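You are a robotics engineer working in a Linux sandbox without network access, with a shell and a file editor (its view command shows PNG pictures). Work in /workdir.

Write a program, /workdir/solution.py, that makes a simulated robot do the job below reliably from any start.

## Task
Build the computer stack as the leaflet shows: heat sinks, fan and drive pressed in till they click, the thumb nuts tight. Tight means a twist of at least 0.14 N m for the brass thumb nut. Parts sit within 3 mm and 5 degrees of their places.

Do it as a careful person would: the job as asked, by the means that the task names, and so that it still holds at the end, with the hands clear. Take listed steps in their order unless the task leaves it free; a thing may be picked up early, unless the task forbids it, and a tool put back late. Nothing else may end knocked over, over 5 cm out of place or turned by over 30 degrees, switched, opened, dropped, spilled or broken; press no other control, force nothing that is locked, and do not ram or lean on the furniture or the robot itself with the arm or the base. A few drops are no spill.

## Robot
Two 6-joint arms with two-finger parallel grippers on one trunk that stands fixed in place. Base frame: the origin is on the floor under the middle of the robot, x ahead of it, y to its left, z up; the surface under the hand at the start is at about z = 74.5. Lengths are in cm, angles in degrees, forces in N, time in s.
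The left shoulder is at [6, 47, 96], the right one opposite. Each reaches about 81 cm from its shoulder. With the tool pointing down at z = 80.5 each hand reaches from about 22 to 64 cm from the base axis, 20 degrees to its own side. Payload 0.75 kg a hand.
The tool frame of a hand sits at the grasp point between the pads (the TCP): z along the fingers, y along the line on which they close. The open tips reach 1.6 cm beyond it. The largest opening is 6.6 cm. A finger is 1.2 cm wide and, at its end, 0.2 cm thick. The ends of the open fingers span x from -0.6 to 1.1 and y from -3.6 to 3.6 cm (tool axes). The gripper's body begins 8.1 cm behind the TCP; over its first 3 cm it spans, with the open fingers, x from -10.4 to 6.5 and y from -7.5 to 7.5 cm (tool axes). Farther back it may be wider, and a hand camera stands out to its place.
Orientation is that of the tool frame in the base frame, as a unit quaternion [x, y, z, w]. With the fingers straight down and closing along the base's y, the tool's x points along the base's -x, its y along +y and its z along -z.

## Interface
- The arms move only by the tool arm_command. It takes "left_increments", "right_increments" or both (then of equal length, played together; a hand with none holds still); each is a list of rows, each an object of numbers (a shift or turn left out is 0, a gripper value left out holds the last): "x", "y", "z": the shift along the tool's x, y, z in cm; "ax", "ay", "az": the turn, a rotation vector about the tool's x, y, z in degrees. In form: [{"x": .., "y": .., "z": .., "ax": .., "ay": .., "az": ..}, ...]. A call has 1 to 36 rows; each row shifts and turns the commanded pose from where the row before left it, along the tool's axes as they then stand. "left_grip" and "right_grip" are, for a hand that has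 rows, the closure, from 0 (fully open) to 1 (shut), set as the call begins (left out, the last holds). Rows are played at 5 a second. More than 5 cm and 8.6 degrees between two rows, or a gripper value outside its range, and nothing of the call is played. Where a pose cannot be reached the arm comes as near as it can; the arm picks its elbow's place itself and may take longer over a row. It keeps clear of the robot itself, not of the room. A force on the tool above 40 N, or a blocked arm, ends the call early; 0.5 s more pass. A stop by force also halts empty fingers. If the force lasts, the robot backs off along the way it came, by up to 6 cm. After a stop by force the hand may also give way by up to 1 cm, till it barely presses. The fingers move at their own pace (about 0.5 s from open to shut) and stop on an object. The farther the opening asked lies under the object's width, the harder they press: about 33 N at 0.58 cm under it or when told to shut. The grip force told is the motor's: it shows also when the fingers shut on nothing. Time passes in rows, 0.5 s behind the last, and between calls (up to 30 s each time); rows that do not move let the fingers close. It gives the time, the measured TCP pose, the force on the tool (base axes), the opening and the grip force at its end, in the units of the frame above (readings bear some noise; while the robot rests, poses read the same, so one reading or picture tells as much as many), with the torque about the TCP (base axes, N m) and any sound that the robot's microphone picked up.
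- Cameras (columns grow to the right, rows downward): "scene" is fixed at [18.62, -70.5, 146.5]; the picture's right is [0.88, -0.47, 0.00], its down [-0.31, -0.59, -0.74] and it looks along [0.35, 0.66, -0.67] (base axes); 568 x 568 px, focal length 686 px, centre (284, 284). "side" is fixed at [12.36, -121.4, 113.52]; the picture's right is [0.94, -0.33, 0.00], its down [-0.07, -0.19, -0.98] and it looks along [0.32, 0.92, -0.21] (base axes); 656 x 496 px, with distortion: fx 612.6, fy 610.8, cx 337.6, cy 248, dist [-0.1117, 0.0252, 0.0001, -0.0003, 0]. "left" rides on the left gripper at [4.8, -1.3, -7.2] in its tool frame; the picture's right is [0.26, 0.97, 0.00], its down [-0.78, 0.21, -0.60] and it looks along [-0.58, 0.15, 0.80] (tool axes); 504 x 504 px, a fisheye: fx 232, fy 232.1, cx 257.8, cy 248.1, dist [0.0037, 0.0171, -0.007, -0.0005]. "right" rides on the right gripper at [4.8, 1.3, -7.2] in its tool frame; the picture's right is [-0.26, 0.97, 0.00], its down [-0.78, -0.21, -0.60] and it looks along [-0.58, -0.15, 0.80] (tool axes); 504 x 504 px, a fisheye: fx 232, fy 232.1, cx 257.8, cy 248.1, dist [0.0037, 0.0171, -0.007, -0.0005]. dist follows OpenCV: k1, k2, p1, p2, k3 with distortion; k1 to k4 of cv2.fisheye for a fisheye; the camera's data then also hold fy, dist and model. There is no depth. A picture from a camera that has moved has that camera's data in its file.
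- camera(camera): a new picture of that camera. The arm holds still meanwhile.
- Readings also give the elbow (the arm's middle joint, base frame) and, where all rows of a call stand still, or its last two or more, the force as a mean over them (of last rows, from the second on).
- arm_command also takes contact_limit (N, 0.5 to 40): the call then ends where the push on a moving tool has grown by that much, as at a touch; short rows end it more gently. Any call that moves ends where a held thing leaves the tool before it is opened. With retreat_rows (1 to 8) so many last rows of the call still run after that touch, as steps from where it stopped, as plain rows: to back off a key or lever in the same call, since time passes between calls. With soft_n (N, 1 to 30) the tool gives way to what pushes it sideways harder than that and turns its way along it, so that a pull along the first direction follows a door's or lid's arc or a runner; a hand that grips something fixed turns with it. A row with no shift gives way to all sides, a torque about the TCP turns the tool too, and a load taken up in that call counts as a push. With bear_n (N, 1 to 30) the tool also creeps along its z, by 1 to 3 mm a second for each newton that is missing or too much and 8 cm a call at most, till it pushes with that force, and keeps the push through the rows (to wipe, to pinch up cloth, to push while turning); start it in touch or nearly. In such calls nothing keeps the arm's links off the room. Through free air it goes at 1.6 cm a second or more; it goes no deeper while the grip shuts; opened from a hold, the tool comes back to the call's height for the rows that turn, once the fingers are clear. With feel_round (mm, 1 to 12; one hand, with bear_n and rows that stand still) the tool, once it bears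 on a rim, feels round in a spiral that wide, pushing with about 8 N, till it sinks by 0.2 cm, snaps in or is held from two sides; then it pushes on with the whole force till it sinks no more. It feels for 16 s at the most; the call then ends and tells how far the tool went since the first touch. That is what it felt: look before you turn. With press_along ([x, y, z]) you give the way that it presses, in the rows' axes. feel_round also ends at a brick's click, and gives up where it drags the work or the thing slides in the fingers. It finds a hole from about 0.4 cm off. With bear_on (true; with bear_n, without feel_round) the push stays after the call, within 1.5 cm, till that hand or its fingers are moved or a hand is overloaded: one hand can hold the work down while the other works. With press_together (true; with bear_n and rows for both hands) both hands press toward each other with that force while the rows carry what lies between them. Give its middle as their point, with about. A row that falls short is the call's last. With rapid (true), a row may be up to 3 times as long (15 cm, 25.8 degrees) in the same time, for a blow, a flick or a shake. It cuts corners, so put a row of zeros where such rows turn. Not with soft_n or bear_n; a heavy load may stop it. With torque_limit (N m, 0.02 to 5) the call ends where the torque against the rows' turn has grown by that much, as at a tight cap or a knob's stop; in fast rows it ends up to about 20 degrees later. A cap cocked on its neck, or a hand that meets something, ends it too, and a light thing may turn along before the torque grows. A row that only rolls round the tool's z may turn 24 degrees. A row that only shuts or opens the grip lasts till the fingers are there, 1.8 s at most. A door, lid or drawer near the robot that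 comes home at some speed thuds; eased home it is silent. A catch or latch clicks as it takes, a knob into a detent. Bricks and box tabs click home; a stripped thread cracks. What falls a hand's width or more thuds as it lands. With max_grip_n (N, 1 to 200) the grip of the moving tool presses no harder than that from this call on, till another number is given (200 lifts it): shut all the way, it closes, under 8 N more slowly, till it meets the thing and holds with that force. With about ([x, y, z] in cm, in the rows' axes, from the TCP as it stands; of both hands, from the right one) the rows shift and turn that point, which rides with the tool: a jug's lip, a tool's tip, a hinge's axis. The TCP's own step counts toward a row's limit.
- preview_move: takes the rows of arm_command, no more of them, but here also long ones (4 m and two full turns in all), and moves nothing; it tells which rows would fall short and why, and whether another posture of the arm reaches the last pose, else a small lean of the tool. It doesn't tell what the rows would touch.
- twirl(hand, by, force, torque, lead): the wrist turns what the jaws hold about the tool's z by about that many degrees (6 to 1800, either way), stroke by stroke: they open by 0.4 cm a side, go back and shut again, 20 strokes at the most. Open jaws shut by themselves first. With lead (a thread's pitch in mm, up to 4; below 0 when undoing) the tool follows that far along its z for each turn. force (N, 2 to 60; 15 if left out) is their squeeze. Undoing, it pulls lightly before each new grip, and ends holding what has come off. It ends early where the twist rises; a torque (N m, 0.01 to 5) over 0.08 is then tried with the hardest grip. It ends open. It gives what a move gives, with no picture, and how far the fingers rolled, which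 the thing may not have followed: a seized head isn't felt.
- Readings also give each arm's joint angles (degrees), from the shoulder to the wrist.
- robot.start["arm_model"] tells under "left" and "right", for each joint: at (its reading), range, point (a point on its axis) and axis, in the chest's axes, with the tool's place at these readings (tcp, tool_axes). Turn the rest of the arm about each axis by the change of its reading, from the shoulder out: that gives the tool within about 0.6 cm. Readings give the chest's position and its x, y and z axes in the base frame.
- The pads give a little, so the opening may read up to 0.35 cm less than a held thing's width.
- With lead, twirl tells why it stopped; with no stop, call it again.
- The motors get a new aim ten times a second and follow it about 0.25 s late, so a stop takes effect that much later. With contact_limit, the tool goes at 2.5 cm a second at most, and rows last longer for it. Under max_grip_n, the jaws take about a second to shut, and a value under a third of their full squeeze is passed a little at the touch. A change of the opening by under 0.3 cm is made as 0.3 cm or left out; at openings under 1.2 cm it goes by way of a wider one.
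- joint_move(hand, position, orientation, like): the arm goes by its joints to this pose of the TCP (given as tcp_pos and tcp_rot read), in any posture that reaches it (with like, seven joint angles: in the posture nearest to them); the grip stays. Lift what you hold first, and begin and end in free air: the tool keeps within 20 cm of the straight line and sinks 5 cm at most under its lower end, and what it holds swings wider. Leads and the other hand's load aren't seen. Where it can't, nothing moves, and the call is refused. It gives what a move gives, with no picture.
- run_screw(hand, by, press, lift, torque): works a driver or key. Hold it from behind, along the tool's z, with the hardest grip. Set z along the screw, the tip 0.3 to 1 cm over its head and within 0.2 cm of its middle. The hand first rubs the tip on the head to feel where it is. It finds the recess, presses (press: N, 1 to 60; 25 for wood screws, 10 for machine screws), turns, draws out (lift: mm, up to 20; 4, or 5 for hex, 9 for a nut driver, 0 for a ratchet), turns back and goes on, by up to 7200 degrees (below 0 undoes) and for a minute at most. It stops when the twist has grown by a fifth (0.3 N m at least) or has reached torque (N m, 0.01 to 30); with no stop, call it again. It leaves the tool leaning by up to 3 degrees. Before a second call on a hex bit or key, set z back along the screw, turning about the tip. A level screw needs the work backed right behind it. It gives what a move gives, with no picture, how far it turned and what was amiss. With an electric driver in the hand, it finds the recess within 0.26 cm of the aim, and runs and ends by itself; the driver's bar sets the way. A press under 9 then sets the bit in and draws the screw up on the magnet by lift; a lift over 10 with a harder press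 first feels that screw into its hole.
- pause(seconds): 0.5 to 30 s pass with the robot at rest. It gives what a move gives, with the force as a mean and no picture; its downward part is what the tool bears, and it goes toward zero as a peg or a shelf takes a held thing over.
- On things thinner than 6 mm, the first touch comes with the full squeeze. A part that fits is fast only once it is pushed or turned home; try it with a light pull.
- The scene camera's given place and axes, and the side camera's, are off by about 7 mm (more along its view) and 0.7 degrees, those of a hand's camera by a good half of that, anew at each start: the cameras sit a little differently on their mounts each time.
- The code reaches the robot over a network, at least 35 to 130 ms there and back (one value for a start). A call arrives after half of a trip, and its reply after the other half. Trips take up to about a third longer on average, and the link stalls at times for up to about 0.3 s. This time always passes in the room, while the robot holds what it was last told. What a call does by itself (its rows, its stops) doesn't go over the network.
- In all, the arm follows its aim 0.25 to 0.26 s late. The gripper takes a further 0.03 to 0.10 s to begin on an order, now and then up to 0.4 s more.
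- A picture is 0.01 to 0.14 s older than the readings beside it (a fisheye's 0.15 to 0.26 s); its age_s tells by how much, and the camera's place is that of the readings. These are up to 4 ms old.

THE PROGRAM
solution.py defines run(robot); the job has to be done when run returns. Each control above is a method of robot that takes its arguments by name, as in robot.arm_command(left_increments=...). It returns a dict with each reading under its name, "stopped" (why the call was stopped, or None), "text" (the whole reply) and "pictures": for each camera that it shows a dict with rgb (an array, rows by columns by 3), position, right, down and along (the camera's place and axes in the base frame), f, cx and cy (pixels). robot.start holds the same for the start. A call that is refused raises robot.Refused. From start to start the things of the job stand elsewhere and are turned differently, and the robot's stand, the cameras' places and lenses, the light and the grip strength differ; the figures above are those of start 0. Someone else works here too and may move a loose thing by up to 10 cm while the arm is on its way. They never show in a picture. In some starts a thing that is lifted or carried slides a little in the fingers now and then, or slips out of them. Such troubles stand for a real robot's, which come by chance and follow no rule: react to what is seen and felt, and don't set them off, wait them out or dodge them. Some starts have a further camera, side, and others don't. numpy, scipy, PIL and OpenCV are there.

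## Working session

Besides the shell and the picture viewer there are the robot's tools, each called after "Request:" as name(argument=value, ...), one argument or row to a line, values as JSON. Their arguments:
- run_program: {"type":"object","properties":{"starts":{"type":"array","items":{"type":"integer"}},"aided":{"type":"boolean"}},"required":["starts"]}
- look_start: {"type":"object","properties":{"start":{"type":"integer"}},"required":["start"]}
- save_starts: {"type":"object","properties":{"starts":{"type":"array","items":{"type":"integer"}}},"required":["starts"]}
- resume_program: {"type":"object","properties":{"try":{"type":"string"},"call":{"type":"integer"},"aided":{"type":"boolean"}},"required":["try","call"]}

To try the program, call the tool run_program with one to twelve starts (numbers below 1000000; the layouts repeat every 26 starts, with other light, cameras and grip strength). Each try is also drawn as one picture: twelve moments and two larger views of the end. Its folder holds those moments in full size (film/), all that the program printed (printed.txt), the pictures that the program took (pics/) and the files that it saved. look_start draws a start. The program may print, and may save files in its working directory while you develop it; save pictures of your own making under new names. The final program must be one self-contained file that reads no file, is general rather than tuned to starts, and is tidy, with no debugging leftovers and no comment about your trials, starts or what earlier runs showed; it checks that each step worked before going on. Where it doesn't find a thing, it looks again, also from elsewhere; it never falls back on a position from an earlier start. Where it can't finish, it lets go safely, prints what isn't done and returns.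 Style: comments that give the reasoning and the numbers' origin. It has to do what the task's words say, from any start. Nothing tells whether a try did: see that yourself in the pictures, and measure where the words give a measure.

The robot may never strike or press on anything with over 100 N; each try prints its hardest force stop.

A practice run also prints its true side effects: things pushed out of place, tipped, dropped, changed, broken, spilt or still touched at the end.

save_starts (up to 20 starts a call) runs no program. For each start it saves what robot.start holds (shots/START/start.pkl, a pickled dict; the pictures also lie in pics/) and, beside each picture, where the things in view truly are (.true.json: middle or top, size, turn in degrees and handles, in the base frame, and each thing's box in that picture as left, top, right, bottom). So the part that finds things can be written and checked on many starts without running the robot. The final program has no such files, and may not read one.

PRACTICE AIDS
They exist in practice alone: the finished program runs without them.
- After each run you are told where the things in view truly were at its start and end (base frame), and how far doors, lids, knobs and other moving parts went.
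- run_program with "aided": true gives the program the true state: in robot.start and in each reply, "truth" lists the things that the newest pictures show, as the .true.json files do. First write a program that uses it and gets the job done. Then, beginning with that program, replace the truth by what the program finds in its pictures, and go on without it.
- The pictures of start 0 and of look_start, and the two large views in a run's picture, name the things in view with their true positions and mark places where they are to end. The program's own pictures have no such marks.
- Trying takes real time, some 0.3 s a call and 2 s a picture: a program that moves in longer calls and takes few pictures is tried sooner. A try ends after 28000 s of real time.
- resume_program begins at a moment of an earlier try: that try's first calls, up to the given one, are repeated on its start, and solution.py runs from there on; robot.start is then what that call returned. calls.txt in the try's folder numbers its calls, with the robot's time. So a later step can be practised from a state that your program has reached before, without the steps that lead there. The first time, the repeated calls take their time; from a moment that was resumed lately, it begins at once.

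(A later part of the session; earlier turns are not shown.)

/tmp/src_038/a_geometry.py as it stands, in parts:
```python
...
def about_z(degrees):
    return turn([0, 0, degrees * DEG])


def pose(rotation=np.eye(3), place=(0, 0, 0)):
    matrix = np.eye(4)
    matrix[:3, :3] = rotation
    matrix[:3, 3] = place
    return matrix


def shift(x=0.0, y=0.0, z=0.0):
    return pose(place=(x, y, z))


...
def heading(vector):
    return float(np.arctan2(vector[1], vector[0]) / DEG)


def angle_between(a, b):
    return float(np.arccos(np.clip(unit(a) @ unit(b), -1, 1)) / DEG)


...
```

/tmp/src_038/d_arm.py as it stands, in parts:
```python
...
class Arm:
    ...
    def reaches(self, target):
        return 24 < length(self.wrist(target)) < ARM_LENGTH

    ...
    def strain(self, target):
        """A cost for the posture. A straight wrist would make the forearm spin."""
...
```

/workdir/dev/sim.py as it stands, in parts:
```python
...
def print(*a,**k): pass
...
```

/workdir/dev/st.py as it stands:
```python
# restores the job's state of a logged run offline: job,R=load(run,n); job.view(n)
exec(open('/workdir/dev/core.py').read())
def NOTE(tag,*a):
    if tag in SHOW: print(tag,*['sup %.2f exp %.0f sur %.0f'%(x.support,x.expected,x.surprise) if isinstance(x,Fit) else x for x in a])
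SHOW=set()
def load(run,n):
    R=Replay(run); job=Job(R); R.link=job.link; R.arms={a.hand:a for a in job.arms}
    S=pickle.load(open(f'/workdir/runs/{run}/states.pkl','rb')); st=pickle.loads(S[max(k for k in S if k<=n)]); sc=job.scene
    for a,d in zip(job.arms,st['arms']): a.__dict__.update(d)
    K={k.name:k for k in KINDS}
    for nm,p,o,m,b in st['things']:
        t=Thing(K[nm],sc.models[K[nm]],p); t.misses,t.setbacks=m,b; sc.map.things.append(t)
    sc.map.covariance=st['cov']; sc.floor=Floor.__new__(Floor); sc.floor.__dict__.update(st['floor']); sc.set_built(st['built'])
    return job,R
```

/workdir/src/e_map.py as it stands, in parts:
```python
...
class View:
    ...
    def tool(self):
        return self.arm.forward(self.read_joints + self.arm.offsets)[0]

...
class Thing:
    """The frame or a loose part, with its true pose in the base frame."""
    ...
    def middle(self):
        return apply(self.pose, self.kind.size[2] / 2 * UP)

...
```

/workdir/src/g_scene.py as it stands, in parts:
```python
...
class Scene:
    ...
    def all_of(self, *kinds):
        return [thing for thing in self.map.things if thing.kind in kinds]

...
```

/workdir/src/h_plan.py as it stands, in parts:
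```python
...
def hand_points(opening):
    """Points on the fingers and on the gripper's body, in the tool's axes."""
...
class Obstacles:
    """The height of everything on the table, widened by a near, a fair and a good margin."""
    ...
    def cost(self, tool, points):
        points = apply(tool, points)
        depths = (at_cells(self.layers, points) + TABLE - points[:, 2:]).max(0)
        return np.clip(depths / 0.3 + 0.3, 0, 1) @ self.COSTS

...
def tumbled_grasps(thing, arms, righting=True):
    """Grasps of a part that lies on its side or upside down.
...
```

```bash
cd /workdir && sed -n 1008,1032p runs/040_start123/notes.txt | cut -c1-170; cat > /tmp/t1.py <<'E'
exec(open('/workdir/dev/st.py').read())
job,R=load('040_start123',515)
sc=job.scene
print([(t.kind.name,t.middle.round(1)) for t in sc.map.things])
t=sc.all_of(SHORT_SPACER)[0]
print(t.pose)
for yaw in range(0,360,30):
    th=Thing(t.kind,t.model,shift(32.55,-1.98,t.middle[2])@pose(about_z(yaw))@shift(*-t.middle)@t.pose)
    ob=Obstacles(sc,(t,))
    out=[]
    for o in tumbled_grasps(th,sc.map.arms):
        if o.arm.reaches(o.tool): out.append('%s%.0f:%.0f+%.0f'%(o.arm.hand[0],angle_between(o.tool[:3,2],-UP),ob.cost(o.tool,hand_points(o.opening)),o.arm.strain(o.tool)))
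    print(round(heading(th.pose[:3,2])),out)
E
python /tmp/t1.py
```

```text
524 t1041 rest right short spacer [33.05 -1.05 75.2 ] 0.01
525 t1043 move right [-0.06 -0.01  0.07] 0.00 [-5.4, -7.8, 1.4] 1.24
526 t1045 move right [ 0.13  0.16 -0.05] 0.00 [-2.5, -2.1, 3.1] 1.24
527 t1047 move right [0.09 0.1  0.05] 0.00 [1.8, 1.5, 3.7] 1.24
528 t1048 move right [-0.07 -0.08 -0.04] 0.00 [-0.6, -0.7, 0.3] 1.24
530 t1050 move right [-0.09 -0.09 -0.17] 0.00 [0.2, 1.1, -6.4] 2.46
531 t1052 move right [-0.12 -0.12 -0.16] 0.00 [-6.8, -13.2, 2.3] 6.59
532 t1052 track short spacer sup 0.61 exp 60 sur 3 True
532 t1052 track thumb nut sup 0.88 exp 40 sur 1 True
532 t1052 track thumb nut sup 0.69 exp 40 sur 2 True
532 t1052 track thumb nut sup 0.83 exp 40 sur 2 True
532 t1052 grasp right short spacer [32.55 -1.98 75.2 ] 35.25 5.00
533 t1053 move right [-0.08 -0.08 -0.33] 0.00 [7.7, 14.4, -3.2] 2.59
534 t1055 move right [0.03 0.07 0.2 ] 0.00 [1.1, 1.5, 3.8] 2.59
535 t1056 move right [0.03 0.01 0.06] 0.00 [-1.7, -2.2, 3.0] 2.59
536 t1057 closed 1.24 1.40 [-0.03  0.03  0.01][-0.  -0.1 -0. ] True
537 t1059 move right [-0.04 -0.12 -0.13] 0.00 [-0.7, -1.4, -5.2] 1.24
538 t1059 load short spacer sup 0.68 exp 35 sur 0 [-0.   -0.    0.01][ 0.   0.  -0.1] [ 1.49 -0.    1.64]
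539 t1061 move right [-0.01 -0.2  -0.36] 0.00 [7.8, 16.5, -3.5] 1.24
540 t1061 load short spacer sup 0.67 exp 35 sur 0 [-0.01  0.    0.01][ 0.   0.1 -0. ] [ 1.49 -0.    1.64]
540 t1061 track thumb nut sup 0.88 exp 40 sur 1 True
540 t1061 track thumb nut sup 0.71 exp 40 sur 2 True
540 t1061 rest right short spacer [31.95 -2.95 75.2 ] 0.02
541 t1063 move right [-0.04 -0.08 -0.18] 0.00 [1.0, 1.6, -2.1] 1.24
542 t1065 move right [0.04 0.07 0.23] 0.00 [-0.2, 0.7, 3.1] 1.24
[('frame', array([40.6, 17.6, 78.2])), ('thumb nut', array([ 40.2, -14.2,  75.1])), ('thumb nut', array([32.8, -8.3, 75.1])), ('thumb nut', array([34.3,  3.5, 75.1])), ('thumb nut', array([51.8, 18.2, 75.1])), ('top panel', array([48.3, 44.6, 75.9])), ('short spacer', array([54.3, -6.9, 75.2]))]
[[ 0.   -0.14 -0.99 55.4 ]
 [ 0.    0.99 -0.14 -6.79]
 [ 1.   -0.    0.   75.2 ]
 [ 0.    0.    0.    1.  ]]
-172 ['l37:46+1', 'r37:46+1', 'l53:46+1', 'r53:46+1']
-142 ['r37:46+3', 'l53:46+1', 'l37:46+0', 'r53:46+inf']
-112 ['r37:46+inf', 'l53:46+1', 'l37:46+1', 'r53:2+inf']
-82 ['r37:0+1', 'l53:46+inf', 'l37:46+3', 'r53:0+inf']
-52 ['r37:0+0', 'l53:46+inf', 'l37:46+inf', 'r37:46+2', 'r53:13+1']
-22 ['r37:0+0', 'l53:46+1', 'r53:46+1', 'l37:46+1', 'r37:46+1', 'r53:13+4']
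8 ['l53:46+1', 'r53:46+1', 'l37:46+1', 'r37:46+1']
38 ['l37:46+0', 'r53:46+inf', 'r37:46+3', 'l53:46+1']
68 ['l37:46+1', 'r53:2+inf', 'r37:46+inf', 'l53:46+1']
98 ['l37:46+3', 'r53:0+inf', 'r37:0+1', 'l53:46+inf']
128 ['l37:46+inf', 'r37:46+2', 'r53:13+1', 'r37:0+0', 'l53:46+inf']
158 ['l37:46+1', 'r37:46+1', 'r53:13+4', 'r37:0+0', 'l53:46+1', 'r53:46+1']
```

```bash
cd /workdir && sed -n 1522,1580p runs/040_start123/notes.txt | grep -v " move " | cut -c1-170; ls runs/040_start123/fits | grep -E "^10[0-5]"; grep -h "track frame" runs/03[6-9]_*/notes.txt runs/040_*/notes.txt | awk '{s=$6; f=$NF; b=int(s*20)/20; c[b" "f]++} END{for(k in c) print k,c[k]}' | sort -n
```

```text
1004 t1860 closed 1.76 1.90 [-0.06  0.08  0.01][ 0.  -0.1 -0.3] True
1006 t1862 load thumb nut sup 0.62 exp 22 sur 1 [-0.13  0.06  0.21][ 0.5 -0.9  0. ] [-0.02  0.04  2.04]
1006 t1862 seat thumb nut 0.38
1008 t1868 track frame sup 0.75 exp 230 sur 6 True
1008 t1868 load thumb nut sup 0.54 exp 22 sur 0 [0.01 0.01 0.04][ 0.1 -0.1  0. ] [-0.02  0.05  2.08]
1011 t1880 track frame sup 0.39 exp 401 sur 2 False
1011 t1880 trouble the frame isn't where it was
1013 t1890 track frame sup 0.70 exp 452 sur 2 True
1015 t1894 load thumb nut sup 0.43 exp 22 sur 0 [-0.02 -0.01 -0.  ][-0.1  0.2  0. ] [-0.03  0.05  2.08]
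1015 t1894 track frame sup 0.45 exp 350 sur 4 True
1015 t1894 rest left thumb nut [34.  26.5 74.5] 0.02
1023 t1907 track frame sup 0.45 exp 601 sur 1 True
1023 t1907 track thumb nut sup 0.60 exp 40 sur 1 True
1023 t1907 grasp left thumb nut [34.1  26.38 75.1 ] 0.00 0.01
1027 t1914 closed 1.76 1.90 [ 0.01 -0.05  0.01][0.1 0.  0.2] True
1029 t1916 load thumb nut sup 0.42 exp 22 sur 1 [-0.06  0.06  0.2 ][ 0.8 -0.6  0. ] [0.19 0.03 2.44]
1029 t1916 seat thumb nut 0.36
1031 t1922 track frame sup 0.77 exp 231 sur 4 True
1031 t1922 load thumb nut sup 0.61 exp 22 sur 0 [-0.    0.03  0.13][ 0.4 -1.5  0. ] [0.12 0.05 2.57]
1034 t1934 track frame sup 0.42 exp 380 sur 2 False
1034 t1934 new thumb nut sup 0.29 exp 36 sur 1 0.60 36.99 [50.71 24.03 74.61]
1034 t1934 trouble the frame isn't where it was
1036 t1944 track frame sup 0.72 exp 454 sur 2 True
1038 t1948 load thumb nut sup 0.46 exp 22 sur 0 [-0.02 -0.   -0.02][-0.   0.3  0. ] [0.12 0.04 2.56]
1038 t1948 track frame sup 0.48 exp 348 sur 2 True
1038 t1948 rest left thumb nut [34.  26.5 74.5] 0.04
1046 t1961 track frame sup 0.47 exp 578 sur 1 True
1046 t1961 track thumb nut sup 0.60 exp 40 sur 1 True
1046 t1961 grasp left thumb nut [33.9  26.47 75.1 ] 0.00 0.00
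1050 t1967 closed 1.76 1.90 [-0.05  0.01  0.03][ 0.  -0.2 -0. ] True
1006_load_thumbnut.jpg
1008_load_thumbnut.jpg
1008_track_frame.jpg
1011_track_frame.jpg
1015_load_thumbnut.jpg
1015_track_frame.jpg
1023_track_frame.jpg
1029_load_thumbnut.jpg
1031_load_thumbnut.jpg
1031_track_frame.jpg
1034_track_frame.jpg
1038_load_thumbnut.jpg
1038_track_frame.jpg
1046_track_frame.jpg
1052_load_thumbnut.jpg
1054_load_thumbnut.jpg
1054_track_frame.jpg
1057_load_thumbnut.jpg
1057_track_frame.jpg
0 False 1
0.05 False 2
0.1 False 5
0.2 False 2
0.3 False 3
0.35 False 12
0.4 False 7
0.4 True 10
0.45 True 58
0.5 True 121
0.55 True 290
0.6 True 495
0.65 True 555
0.7 True 634
0.75 True 699
0.8 True 610
0.85 True 231
0.9 True 35
0.95 True 2
```

View /workdir/runs/040_start123/fits/1011_track_frame.jpg

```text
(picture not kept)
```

```bash
cd /workdir && grep "track frame.*False" runs/03[6-9]_*/notes.txt runs/040_*/notes.txt | cut -c6-100
```

```text
036_start97/notes.txt:917 t1601 track frame sup 0.10 exp 561 sur 8 False
036_start97/notes.txt:919 t1611 track frame sup 0.09 exp 482 sur 8 False
036_start97/notes.txt:921 t1615 track frame sup 0.10 exp 694 sur 6 False
036_start99/notes.txt:988 t1644 track frame sup 0.31 exp 275 sur 2 False
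036_start99/notes.txt:1125 t1870 track frame sup 0.20 exp 124 sur 1 False
037_start91/notes.txt:253 t575 track frame sup 0.37 exp 144 sur 1 False
037_start99/notes.txt:90 t210 track frame sup 0.39 exp 331 sur 2 False
037_start99/notes.txt:98 t245 track frame sup 0.39 exp 325 sur 3 False
038_start100/notes.txt:540 t980 track frame sup 0.42 exp 565 sur 3 False
038_start102/notes.txt:32 t48 track frame sup 0.00 exp 0 sur 0 False
038_start103/notes.txt:32 t50 track frame sup 0.14 exp 227 sur 12 False
038_start105/notes.txt:1122 t2083 track frame sup 0.44 exp 646 sur 17 False
038_start107/notes.txt:802 t1488 track frame sup 0.42 exp 260 sur 5 False
038_start108/notes.txt:440 t868 track frame sup 0.37 exp 346 sur 3 False
038_start108/notes.txt:446 t893 track frame sup 0.36 exp 550 sur 2 False
038_start110/notes.txt:1065 t1855 track frame sup 0.36 exp 310 sur 2 False
038_start111/notes.txt:1043 t1802 track frame sup 0.37 exp 684 sur 3 False
038_start111/notes.txt:1075 t1875 track frame sup 0.35 exp 312 sur 1 False
040_start116/notes.txt:971 t1658 track frame sup 0.36 exp 544 sur 11 False
040_start116/notes.txt:979 t1689 track frame sup 0.41 exp 527 sur 3 False
040_start122/notes.txt:931 t1782 track frame sup 0.37 exp 375 sur 1 False
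040_start122/notes.txt:1065 t2009 track frame sup 0.42 exp 76 sur 1 False
040_start123/notes.txt:675 t1267 track frame sup 0.42 exp 257 sur 2 False
040_start123/notes.txt:768 t1432 track frame sup 0.39 exp 408 sur 2 False
040_start123/notes.txt:977 t1804 track frame sup 0.24 exp 599 sur 15 False
040_start123/notes.txt:1011 t1880 track frame sup 0.39 exp 401 sur 2 False
040_start123/notes.txt:1034 t1934 track frame sup 0.42 exp 380 sur 2 False
040_start136/notes.txt:660 t1207 track frame sup 0.08 exp 276 sur 12 False
040_start136/notes.txt:662 t1216 track frame sup 0.10 exp 464 sur 6 False
040_start136/notes.txt:664 t1220 track frame sup 0.13 exp 715 sur 10 False
040_start136/notes.txt:929 t1697 track frame sup 0.32 exp 500 sur 11 False
040_start137/notes.txt:878 t1489 track frame sup 0.30 exp 626 sur 9 False
```

```bash
cd /workdir && cat src/f_finder.py
```

```text
# ---------------------------------------------------------------------------
# Finding things that are not on the map yet
# ---------------------------------------------------------------------------

RACK = 1.2   # the height on which the long boards wait


def disc(radius):
    size = 2 * max(round(radius), 1) + 1
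    return cv2.getStructuringElement(cv2.MORPH_ELLIPSE, (size, size))


def grown(mask, radius):
    return cv2.dilate(mask.astype(np.uint8), disc(radius)) > 0


def closed(mask, radius):
    return cv2.morphologyEx(mask.astype(np.uint8), cv2.MORPH_CLOSE, disc(radius)) > 0


def opened(mask, radius):
    return cv2.morphologyEx(mask.astype(np.uint8), cv2.MORPH_OPEN, disc(radius)) > 0


def fill_hull(image, pixels, value=1):
    hull = cv2.convexHull(np.clip(pixels, -5000, 5000).astype(np.float32))
    cv2.fillConvexPoly(image, np.rint(hull * 16).astype(np.int32), value, shift=4)
    return image


class Overhead:
    """A view redrawn as a camera in its place would see it looking straight down.

    Columns run along the base's x and rows along its y. The pixels are sorted
    into classes by their colour relative to the grey table's.
    """

    HALF, FOCAL = 300, 210.0   # to 55 degrees from the vertical, about as fine as the fisheye

    def __init__(self, view, floor=None):
        self.view, self.camera = view, view.camera
        self.eye = self.camera[:3, 3]
        self.scale = self.FOCAL / (self.eye[2] - TABLE)
        grid = np.indices((2 * self.HALF,) * 2, np.float32)[::-1].transpose(1, 2, 0)
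        rays = np.dstack([grid - self.HALF, np.full(grid.shape[:2], -self.FOCAL, np.float32)])
        source = view.picture.project(rays @ self.camera[:3, :3].astype(np.float32))
        self.free = view.picture.is_free(source)
        ground = self.places(grid, 0)
        rgb = view.picture.colours(source).clip(1, 255)
        if view.arm.tint is None:
            # The middle of the table's near side, where the first picture is taken.
            middle = np.abs(ground[..., :2] - (36, 5)).max(-1) < 12
            view.arm.tint = np.median(rgb[self.free & middle], 0)
        hue, saturation, value = cv2.split(cv2.cvtColor(rgb / view.arm.tint, cv2.COLOR_RGB2HSV))
        self.hue = wrap(hue)
        self.grey = self.free & (saturation < 0.13)
        # The white leaflet, which stands beyond x = 56, mustn't set the measure of brightness.
        table = self.grey & (ground[..., 0] < 56)
        self.value = value = value / np.median(value[table | ~table.any()])
        # Shadows are wide and soft, so darkness is judged against a median over 14 cm.
        coarse = (np.where(self.free, value, 1)[::5, ::5].clip(0, 1.1) * 200).astype(np.uint8)
        around = cv2.resize(cv2.medianBlur(coarse, min(2 * int(1.4 * self.scale) + 1, 61)),
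                            value.shape) / 200
        coloured = self.free & (saturation > 0.27) & (saturation * value > 0.12)
        self.classes = {name: coloured & (self.hue > low) & (self.hue <= high)
                        for name, low, high in (("warm", 12, 72), ("red", -18, 12),
                                                ("blue", -170, -125), ("purple", -110, -35))}
        self.classes["dark"] = self.free & (value < 0.62 * around) & ~coloured
        if floor:
            # It is also dark beyond the table's edge.
            self.classes["dark"] &= at_cells(floor.top, ground)
        self.slope = np.dstack([cv2.Sobel(np.log(value + 0.15), -1, *order, scale=1 / 8)
                                for order in ((1, 0), (0, 1))]) * opened(self.free, 2)[..., None]
        self.steepness = np.linalg.norm(self.slope, axis=-1)
        self.classes["striped"] = self._striped() & ~coloured
        self.bare = self._bare()

    def pixels(self, points):
        below = np.maximum(self.eye[2] - points[..., 2:], 1)
        return self.HALF + self.FOCAL * (points[..., :2] - self.eye[:2]) / below

    def places(self, pixels, height):
        """Where the pixels' rays meet a level above the table."""
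        flat = (pixels - self.HALF) / self.FOCAL * (self.eye[2] - TABLE - height) + self.eye[:2]
        return np.concatenate([flat, np.full_like(flat[..., :1], TABLE + height)], -1)

    def _striped(self):
        """Fields of parallel lines, such as the panel's slots."""
        x, y = (self.slope / (self.steepness[..., None] + 0.02)).transpose(2, 0, 1)
        xx, xy, yy = (cv2.GaussianBlur(product, (0, 0), 0.35 * self.scale)
                      for product in (x * x, x * y, y * y))
        aligned = np.hypot(xx - yy, 2 * xy)
        return opened((aligned > 0.6 * (xx + yy)) & (aligned > 0.2), 1.1 * self.scale)

    def _bare(self):
        """Large even areas of the table's colour.

        The white peg plate is too bright for it, or in a shadow, brighter than the table beside it.
        """
        even = self.grey & (cv2.blur(self.steepness, (3, 3)) < 0.035)
        _, labels, stats, _ = cv2.connectedComponentsWithStats(opened(even, 1).astype(np.uint8))
        sizes, bare = stats[1:, cv2.CC_STAT_AREA], np.zeros_like(even)
        square = np.ones((int(3 * self.scale),) * 2, np.uint8)
        for label in 1 + np.argsort(-sizes)[:np.count_nonzero(sizes > 40 * self.scale ** 2)]:
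            area = labels == label
            inner, outer = (mask & (cv2.dilate(other.astype(np.uint8), square) > 0)
                            for mask, other in ((area, bare), (bare, area)))
            stands_out = inner.any() and outer.any() and (
                np.median(self.value[inner]) > 1.14 * np.median(self.value[outer]))
            if 0.5 < np.median(self.value[area]) < 1.2 and not stands_out:
                bare |= area
        return bare

    def silhouette(self, model, where):
        image = np.zeros(self.free.shape, np.uint8)
        for corners in model.corners():
            fill_hull(image, self.pixels(apply(where, corners)))
        return image > 0

    def blobs(self, kind, hidden, upset):
        """The patches of a kind's class, closed over the gaps that fins and sockets leave."""
        gap = 0.6 if kind in (MAIN, ADDON) else 0.25
        # The drive's underside is black.
        mask = self.classes[kind.colour] | self.classes["dark"] & (upset and kind is DRIVE)
        mask = opened(closed(mask & ~hidden, gap * self.scale), 1)
        count, labels, stats, _ = cv2.connectedComponentsWithStats(mask.astype(np.uint8))
        return [Blob(self, labels == label) for label in range(1, count)
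                if stats[label, cv2.CC_STAT_AREA] > 0.8 * self.scale ** 2]


class Blob:
    """A patch of one class in an overhead view."""

    def __init__(self, overhead, mask):
        self.overhead, self.mask = overhead, mask
        self.pixels = cv2.findNonZero(mask.astype(np.uint8))[:, 0].astype(np.float32)
        self.hue = np.median(overhead.hue[mask])
        self.hull = cv2.convexHull(self.pixels)[:, 0]
        self.area = cv2.contourArea(self.hull) / overhead.scale ** 2

    def rectangle(self, height):
        """The middle, heading, length and width of the rectangle round it on a level."""
        flat = self.overhead.places(self.hull, height)[:, :2].astype(np.float32)
        middle, sides, angle = cv2.minAreaRect(flat)
        return (np.r_[middle, TABLE + height], angle + 90 * (sides[1] > sides[0]),
                max(sides), min(sides))

    def overlap(self, model, where, visible):
        """Shared over joint area of its hull and a model's visible silhouette."""
        shape = self.overhead.silhouette(model, where)
        own = fill_hull(np.zeros(shape.shape, np.uint8), self.hull) > 0
        if np.count_nonzero(shape & visible) < 0.7 * np.count_nonzero(shape):
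            return 0.0
        return np.count_nonzero(shape & own & visible) / np.count_nonzero((shape | own) & visible)


def frame_guesses(blob):
    """The orange stripe is 13.2 x 0.7 cm; the plate lies to either side of it."""
    middle, yaw, long, wide = blob.rectangle(PLATE_TOP)
    if not (8 < long < 16 and wide < 3):
        return []
    # Brass studs may widen the blob, but most of its pixels are the stripe's.
    along = pose(about_z(yaw), middle)
    across = apply(inverse(along), blob.overhead.places(blob.pixels, PLATE_TOP))[:, 1]
    return [along @ pose(about_z(flip), (0, np.median(across), 0)) @ shift(0, 3.645, -PLATE_TOP)
            for flip in (0, 180)]


def leanings(tilt):
    """The rotations by an angle about eight level axes."""
    return [turn(about_z(way) @ (tilt * DEG, 0, 0)) for way in range(0, 360, 45 if tilt else 360)]


def board_guesses(kind, blob, tilt):
    """The purple board shows whole, the panel by its field of slots (7.3 x 3.3 cm)."""
    middle, yaw, long, wide = blob.rectangle(max(RACK, 5.5 * np.sin(tilt * DEG)))
    longs, wides = ((9, 15), (4.5, 8)) if kind is ADDON else ((5, 14), (2.2, 7.5))
    if not (longs[0] < long < longs[1] and wides[0] < wide < wides[1]):
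        return []
    return [pose(about_z(yaw + flip) @ leaning, middle)
            for flip in range(0, kind.period, 180) for leaning in leanings(tilt)]


def main_guesses(blob, tilt):
    """The main board may lean on something, and may form one blob with a dark neighbour."""
    level = max(0.6, 3.3 * np.sin(tilt * DEG))
    middle, yaw, long, wide = blob.rectangle(level + 0.3)
    if not (6.5 < long < 16 and 3.8 < wide < 12):
        return []
    return [pose(about_z(yaw + spin) @ leaning, middle - 0.3 * UP)
            for spin in range(0, 360, 18) for leaning in leanings(tilt)]


def part_guesses(kind, blob, visible, up=UP, tilt=0):
    """The resting poses whose silhouettes cover the blob best, if they do so well."""
    rest = swing(up, UP)
    width, depth, height = np.abs(rest) @ kind.size
    if not (0.5 * width * depth < blob.area
            < 1.3 * (width * depth + 1.5 * height * np.hypot(width, depth))):
        return []
    moments = cv2.moments(blob.hull)
    middle = blob.overhead.places(np.array([moments["m10"], moments["m01"]]) / moments["m00"],
                                  (height + width * np.sin(tilt * DEG)) / 2)
    guesses = [kind.placed(about_z(yaw) @ leaning @ rest, middle) for leaning in leanings(tilt)
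               for yaw in range(0, max(kind.period, 1) if up[2] else 180, 10)]
    overlaps = np.array([blob.overlap(kind.model, guess, visible) for guess in guesses])
    return [guesses[k] for k in np.argsort(-overlaps)[:12 if tilt else 1] if overlaps[k] > 0.55]


def best_fit(overhead, model, guesses, doubt):
    """The best fit from among some guesses, or None."""
    to_camera = inverse(overhead.camera)
    fits = [Fit(overhead.view.picture, model, to_camera @ guess, in_own_axes(doubt, guess))
            for guess in guesses]
    if len(fits) > 6:
        fits = sorted(fits, key=lambda fit: -fit.candidates(1)[0][0])[:6]
    return max((fit.search() for fit in fits), key=lambda fit: fit.merit, default=None)


def face_score(kind, fit):
    """How well the faces that show are patterned or plain as they should be, from -1 to 1."""
    # The brightness varies by under 8 percent along a plain row, and mostly by over 20 across
    # pins. The fan's label is some four times as bright as its frame, its bare hub up to 1.4.
    limit, scores = 0.55 if kind is FAN else 0.12, []
    for row, normal, patterned in probes(kind):
        points = apply(fit.pose, row)
        pixels = fit.picture.project(points)
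        if unit(points[0]) @ fit.pose[:3, :3] @ normal < -0.3 and fit.picture.is_free(pixels).all():
            grey = fit.picture.colours(pixels[None])[0].mean(1)
            roughness = np.sqrt(np.mean((grey[2:] - grey[:-2]) ** 2)) / (grey.mean() + 10)
            scores.append(min(roughness / limit - 1, 1) * (1 if patterned else -1))
    return sum(scores) / (len(scores) + 2)


def other_side_up(view, thing, covers):
    """The pose on another of its sides if that suits a close view clearly better, else None."""
    kind, to_camera = thing.kind, inverse(view.camera)
    if kind is NUT and not thing.lying and to_camera[2, 2] < -0.94:
        # Straight below the camera, its collar drowns in the glare.
        return None
    covers, results = [(model, to_camera @ where) for model, where in covers], []
    yaws = {DRIVE: (0, 90), NUT: (0, 30, 60)}.get(kind, [0])
    for axis, yaw in product(np.roll(AXES, -2, 0), yaws):
        turned = about_z(yaw) @ thing.pose[:3, :3] @ swing(UP, axis)
        rise = (kind.height(upward(pose(turned))) - thing.height) / 2
        guess = kind.placed(turned, thing.middle + rise * UP)
        fit = Fit(view.picture, TUMBLED[kind], to_camera @ guess,
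                  in_own_axes(spread([0.25, 0.25, 0.1], [1, 1, 6]), guess), covers).search()
        results.append((fit.support + 0.4 * face_score(kind, fit), fit.support,
                        at_height(view.camera @ fit.pose, guess[2, 3])))
    NOTE("sides", kind.name, str([round(float(r[0]), 2) for r in results]))  #DEV
    score, support, where = max(results, key=lambda result: result[0])
    return where if score > results[0][0] + 0.04 and support > 0.35 else None


def recognise(kind, model, blob, visible, upset):
    """The best fit of a kind to a blob, or None. An upset part may lie on its side or aslant."""
    if not kind.hues[0] <= blob.hue <= kind.hues[1]:
        return None
    if kind is FRAME:
        rounds, doubt = [frame_guesses(blob)], spread([1.0, 0.3, 0.5], [3, 3, 2])
    elif kind is MAIN:
        rounds, doubt = [main_guesses(blob, tilt) for tilt in (0, 15, 30)], spread(0.6, [6, 6, 4])
    elif kind in BOARDS:
        rounds = [board_guesses(kind, blob, tilt) for tilt in (0, 11, 22, 35)]
        doubt = spread([0.8, 0.4, 0.8], [4, 4, 4])
    else:
        rests = [(UP, 0), (AXES[0], 0)] + {FAN: [(UP, 24)], DRIVE: [
            (-UP, 0), (AXES[1], 0), (UP, 24)]}.get(kind, [])
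        rounds = (part_guesses(kind, blob, visible, *rest) for rest in rests[:5 if upset else 1])
        doubt = spread(0.25, [2.5, 2.5, 7])
    # The likelier poses come first, and a later one has to fit clearly better.
    best, record = None, -np.inf
    for guesses in filter(None, rounds):
        fit = best_fit(blob.overhead, as_it_rests(kind, model, guesses[0]), guesses, doubt)
        # A nut's edges fit it fairly on any side, but only the right one covers its blob.
        overlap = blob.overlap(kind.model, blob.overhead.camera @ fit.pose, visible) if (
            kind is NUT) else 1.0
        if fit.support + 2 * overlap > record + 0.1:
            best, record = fit, fit.support + 2 * overlap
        if fit is best and fit.support > 0.62 and overlap > 0.8:
            break
    return best
```

```bash
cd /workdir && sed -n 95,384p src/b_picture.py
```

```text
RED = np.array([0.6, -0.35, -0.25])
BLUE = np.array([-0.6, 0, 0.6])
BRASS = WARM + DARK / 2
EITHER = np.zeros(3)


class Model:
    """A thing's markings, its outlines and its solids, as points along edges.

    A marking's point has a tangent, a direction into the face whose look is
    known, that look, and a weight. Ridges and rods show only where they form
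    the outline. The solids hide what lies behind them.
    """

    def __init__(self, step=0.25):
        self.step = step
        self.points = np.zeros((0, 13))
        self.ridges = np.zeros((0, 16))
        self.rods = np.zeros((0, 9))
        self.solids = np.zeros((0, 7))

    def _add(self, points, tangents, inward, look, weight):
        block = np.zeros((len(points), 13))
        block[:, 0:3], block[:, 3:6], block[:, 6:9] = points, tangents, inward
        block[:, 9:12], block[:, 12] = look, weight
        self.points = np.vstack([self.points, block])

    def line(self, a, b, inward, look, weight=1.0, count=None):
        a, b = np.array(a, float), np.array(b, float)
        count = count or max(2, round(length(b - a) / self.step))
        along = (np.arange(count) + 0.5)[:, None] / count
        self._add(a + along * (b - a), unit(b - a), inward, look, weight)

    def rectangle(self, x, y, z, half_x, half_y, look, corner=0.08, weight=1.0):
        for side in (-1, 1):
            self.line((x - half_x + corner, y + side * half_y, z),
                      (x + half_x - corner, y + side * half_y, z), (0, -side, 0), look, weight)
            self.line((x + side * half_x, y - half_y + corner, z),
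                      (x + side * half_x, y + half_y - corner, z), (-side, 0, 0), look, weight)

    def circle(self, x, y, z, radius, look, count=16, weight=1.0):
        angles = np.arange(count) * 2 * np.pi / count
        outward = np.c_[np.cos(angles), np.sin(angles), np.zeros(count)]
        self._add(outward * radius + (x, y, z), np.cross(UP, outward), -outward, look, weight)

    def rod(self, x, y, low, high, radius, look, count=8, weight=1.0):
        for z in low + (np.arange(count) + 0.5) / count * (high - low):
            for side in (-1, 1):
                self.rods = np.vstack([self.rods, [x, y, z, radius, side, *look, weight]])

    def _ridge(self, points, normal, other_normal, look):
        block = np.ones((len(points), 16))
        block[:, 0:3], block[:, 3:6] = points, unit(np.cross(normal, other_normal))
        block[:, 6:9], block[:, 9:12], block[:, 12:15] = normal, other_normal, look
        self.ridges = np.vstack([self.ridges, block])

    def box(self, half_x, half_y, height, look, corner=0.0, teeth=(0, 0)):
        """A block on the origin with its outline.

        Its upright edges may be rounded, and the edges of its top along x and y may
        be the tips of so many pins or fins, each 0.2 cm wide.
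        """
        half, axes = np.array([half_x, half_y, height / 2]), np.eye(3)
        for along, first, second in ((0, 1, 2), (1, 0, 2), (2, 0, 1))[:2 if corner else 3]:
            for a, b in product((axes[first], -axes[first]), (axes[second], -axes[second])):
                count = max(2, round(2 * half[along] / self.step))
                run = np.linspace(-1, 1, count) * (half[along] - corner - 0.1)
                if b[2] > 0 and teeth[along]:
                    run = np.linspace(run[0], run[-1], teeth[along]).repeat(2)
                self._ridge(run[:, None] * axes[along] + (a + b + UP) * half, a, b, look)
        self.block(0, 0, 0, height, half_x, half_y)

    def tube(self, radius, bore, height, look, end_looks, bore_weight=0.7):
        angles = np.arange(24) * np.pi / 12
        outward = np.c_[np.cos(angles), np.sin(angles), np.zeros(24)]
        for z, normal, end in zip((0, height), (-UP, UP), end_looks):
            self._ridge(outward * radius + z * UP, outward, normal, end)
            self.circle(0, 0, z, bore, DARK, count=14, weight=bore_weight)
        self.rod(0, 0, 0.1, height - 0.1, radius, look, count=round(height / self.step))
        self.drum(0, 0, 0, height, radius)

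    def block(self, x, y, low, high, half_x, half_y):
        self.solids = np.vstack([self.solids, [x, y, low, high, half_x, half_y, 0]])

    def drum(self, x, y, low, high, radius):
        self.solids = np.vstack([self.solids, [x, y, low, high, radius, radius, 1]])

    def include(self, other, x=0.0, y=0.0, z=0.0, weight=1.0):
        """Adds another model at an offset; with weight 0 it only hides."""
        self.solids = np.vstack([self.solids, other.solids + [x, y, z, z, 0, 0, 0]])
        if weight:
            for name in ("points", "ridges", "rods"):
                more = getattr(other, name).copy()
                more[:, :3] += x, y, z
                more[:, -1] *= weight
                setattr(self, name, np.vstack([getattr(self, name), more]))

    def corners(self):
        """For each solid, points whose convex hull it is."""
        square = np.array([(-1, -1), (1, -1), (1, 1), (-1, 1)])
        ring = np.c_[np.cos(np.arange(12) * np.pi / 6), np.sin(np.arange(12) * np.pi / 6)]
        for x, y, low, high, half_x, half_y, is_round in self.solids:
            rim = (ring if is_round else square) * (half_x, half_y) + (x, y)
            yield np.vstack([np.c_[rim, np.full(len(rim), z)] for z in (low, high)])

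    def hides(self, points, eye, swell=-0.02):
        """Which points the solids (grown by swell) hide from the eye."""
        if not len(self.solids):
            return np.zeros(len(points), bool)
        x, y, low, high, half_x, half_y, is_round = self.solids.T
        start = points[:, None] - np.c_[x, y, (low + high) / 2]
        way = (eye - points + 1e-9)[:, None]
        half = np.c_[half_x, half_y, (high - low) / 2] + swell
        first, second = (-half - start) / way, (half - start) / way
        enter = np.minimum(first, second).max(-1)
        leave = np.maximum(first, second).min(-1)
        square = (way[..., :2] ** 2).sum(-1)
        nearest = -(start[..., :2] * way[..., :2]).sum(-1) / square
        room = half[:, 0] ** 2 - (start[..., :2] ** 2).sum(-1) + nearest ** 2 * square
        chord = np.where(room > 0, np.sqrt(np.abs(room) / square), -1)
        enter = np.where(is_round, np.maximum(enter, nearest - chord), enter)
        leave = np.where(is_round, np.minimum(leave, nearest + chord), leave)
        return ((leave > enter) & (leave > 0) & (enter < 1)).any(1)

    def all_edges(self, eye):
        rods = self.rods
        toward = np.c_[eye[:2] - rods[:, :2], np.zeros(len(rods))]
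        sine = np.minimum(rods[:, 3:4] / (np.linalg.norm(toward, axis=1)[:, None] + 1e-9), 1)
        outward = unit(toward) * sine + (np.cross(UP, unit(toward)) * rods[:, 4:5]
                                         * np.sqrt(1 - sine ** 2))
        outline = np.c_[rods[:, :3] + outward * rods[:, 3:4], np.tile(UP, (len(rods), 1)),
                        -outward, rods[:, 5:9]]
        ridges, view = self.ridges, eye - self.ridges[:, :3]
        turning = (view * ridges[:, 6:9]).sum(1) * (view * ridges[:, 9:12]).sum(1) < 0
        return np.vstack([self.points, outline,
                          np.c_[ridges[:, :6], -ridges[:, 6:9] - ridges[:, 9:12],
                                ridges[:, 12:15], ridges[:, 15] * turning]])


class Sighting:
    """The edges of a model that a picture should show at a given pose."""

    def __init__(self, picture, model, in_camera, covers=()):
        edges = model.all_edges(inverse(in_camera)[:3, 3])
        points = apply(in_camera, edges[:, :3])
        pixels = picture.project(points)
        along = picture.project(points + 0.01 * edges[:, 3:6] @ in_camera[:3, :3].T) - pixels
        inward = picture.project(points + 0.01 * edges[:, 6:9] @ in_camera[:3, :3].T) - pixels
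        normals = unit(along)[:, ::-1] * (-1, 1)
        normals *= np.where((normals * inward).sum(1) < 0, -1, 1)[:, None]
        shown = ~model.hides(edges[:, :3], inverse(in_camera)[:3, 3])
        # An edge that points at the camera (within 12 degrees) has no usable direction.
        shown &= np.abs((unit(points) * (edges[:, 3:6] @ in_camera[:3, :3].T)).sum(1)) < 0.978
        self.whole = edges[shown, 12].sum()
        shown &= picture.is_free(pixels) & (edges[:, 12] > 0)
        for other, other_in_camera in covers:
            to_other = inverse(other_in_camera)
            shown &= ~other.hides(apply(to_other, points), to_other[:3, 3], swell=0.1)
        self.picture, self.shown = picture, shown
        self.points, self.pixels, self.normals = points[shown], pixels[shown], normals[shown]
        self.looks, self.weights = edges[shown, 9:12], edges[shown, 12]

    def slopes(self, pivot):
        """How the pixels move with a twist along and about the pivot's axes."""
        arm = self.points - pivot[:3, 3]
        moves = [np.broadcast_to(axis, arm.shape) for axis in pivot[:3, :3].T]
        moves += [np.cross(axis, arm) for axis in pivot[:3, :3].T]
        return np.stack([(self.picture.project(self.points + 1e-4 * move) - self.pixels) / 1e-4
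                         for move in moves], -1)

    def match(self, reach):
        """The offset in px to the best edge along each normal, and its step."""
        offsets = np.arange(-reach - 1.5, reach + 1.51, 0.5)
        line = self.pixels[:, None] + offsets[:, None] * self.normals[:, None]
        beside = self.normals[:, None, ::-1] * (-1, 1)
        profile = sum(self.picture.colours(line + k * beside) for k in (-1, 0, 1)) / 3
        changes, either = profile[:, 4:] - profile[:, :-4], ~self.looks.any(1)
        steps = (changes @ self.looks[..., None])[..., 0]
        steps[either] = 0.4 * np.linalg.norm(changes[either], axis=-1)
        offsets, inner = offsets[3:-3], steps[:, 1:-1]
        peaks = (inner >= steps[:, :-2]) & (inner > steps[:, 2:]) & (inner > 0)
        # A near edge is preferred to a stronger one farther off.
        merit = peaks * np.sqrt(np.abs(inner)) * np.exp(-0.5 * (offsets / reach) ** 2)
        best, each = merit.argmax(1), np.arange(len(merit))
        before, top, after = (steps[each, best + k] for k in range(3))
        fine = 0.25 * (after - before) / np.maximum(2 * top - before - after, 1e-6)
        return offsets[best] + np.clip(fine, -0.5, 0.5), top * (merit[each, best] > 0)

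    def scores(self, moves):
        """How well the edges agree with the picture after each of many pixel moves.

        A point scores up to 1 where the colour steps across the edge as it
        should and not along it, so clutter scores little.
        """
        height, width = self.picture.free.shape
        pixels = (self.pixels[:, None] + moves + 0.5).astype(np.int32)
        index = pixels[..., 1].clip(0, height - 1) * width + pixels[..., 0].clip(0, width - 1)
        total = 0
        for look in set(map(tuple, self.looks)):
            chosen = (self.looks == look).all(1)
            normals = (self.normals[chosen] @ (1, -1j)).astype(np.complex64)
            steps = self.picture.gradient(look).take(index[chosen]) * normals[:, None]
            across = np.abs(steps.real) if not any(look) else steps.real
            total += self.weights[chosen] @ (np.maximum(across, 0.3 * across) / (
                np.sqrt(across ** 2 + 4 * steps.imag ** 2) + 8))
        return total


class Fit:
    """A model's pose in a picture, found from a guess and its uncertainty.

    The doubt is the covariance of a twist in the model's own axes.
    """

    def __init__(self, picture, model, guess, doubt, covers=()):
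        self.picture, self.model, self.covers = picture, model, covers
        self.guess, self.doubt, self.prior = squared_up(guess), doubt, np.linalg.inv(doubt)
        self.twist, self.covariance = np.zeros(6), doubt
        self.support = self.found = self.expected = 0.0

    @property
    def pose(self):
        return self.guess @ from_twist(self.twist)

    def sighting(self):
        sighting = Sighting(self.picture, self.model, self.pose, self.covers)
        return sighting, sighting.slopes(self.guess @ shift(*self.twist[:3]))

    def candidates(self, count):
        """The best scores and twists on a grid, some 2 px fine, over the three widest doubts."""
        sighting, slopes = self.sighting()
        if len(slopes) < 6:
            return [(0.0, self.twist)]
        root = np.linalg.cholesky(self.doubt)
        pixel_moves = (slopes @ root).reshape(-1, 6)
        rates, ways = np.linalg.eigh(pixel_moves.T @ pixel_moves / len(slopes))
        halves = np.minimum(np.rint(2.5 * np.sqrt(rates[3:]) / 2.0), (4, 14, 14)).astype(int)
        grid = np.stack(np.meshgrid(*[np.arange(-half, half + 1) * 2.5 / max(half, 1)
                                      for half in halves], indexing="ij"), -1)
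        twists = grid.reshape(-1, 3) @ (root @ ways[:, 3:]).T
        scores = np.concatenate([
            sighting.scores((slopes @ part.T).transpose(0, 2, 1))
            for part in np.array_split(twists, 1 + len(twists) // 1000)]).reshape(grid.shape[:3])
        tops = np.flatnonzero(scores == ndimage.maximum_filter(scores, 3, mode="nearest"))
        return [(scores.flat[top], twists[top])
                for top in tops[np.argsort(-scores.flat[tops])][:count]]

    def refine(self, reaches=(3, 2, 2, 1.5)):
        for reach in reaches:
            sighting, slopes = self.sighting()
            if len(slopes) < 6:
                self.support = self.found = self.expected = 0.0
                return self
            offsets, steps = sighting.match(reach)
            slopes = np.einsum("nk,nkj->nj", sighting.normals, slopes)
            # Steps of under some 6 grey levels drown in the grain. Neighbouring points
            # share their errors, so each counts as if it were good to 0.7 px only.
            trust = sighting.weights * steps ** 2 / (steps ** 2 + 60)
            change = np.zeros(6)
            for width in (reach, reach / 2, max(reach / 4, 0.5)):
                misses = offsets - slopes @ change
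                weights = trust / (1 + (misses / width) ** 2) ** 2 / 0.7 ** 2
                information = (slopes.T * weights) @ slopes + self.prior
                change = np.linalg.solve(
                    information, (slopes.T * weights) @ offsets - self.prior @ self.twist)
            self.twist = self.twist + change
        self.covariance = np.linalg.inv(information)
        self.expected = sighting.weights.sum()
        self.found = trust @ np.exp(-0.5 * ((offsets - slopes @ change) / 0.6) ** 2)
        self.support = self.found / self.expected
        return self

    @property
    def surprise(self):
        """The squared distance from the guess, in standard deviations."""
        return self.twist @ self.prior @ self.twist

    @property
    def merit(self):
        return self.found - 0.25 * self.expected - 0.5 * self.surprise

    def search(self, count=3):
        """Refines the best grid candidates and keeps the one that fits best."""
        results = []
        for _, twist in self.candidates(count):
            self.twist = twist
            self.refine((4, 3, 2))
            results.append((self.merit, self.twist))
        self.twist = max(results, key=lambda result: result[0])[1]
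        return self.refine((2, 1.5))
```

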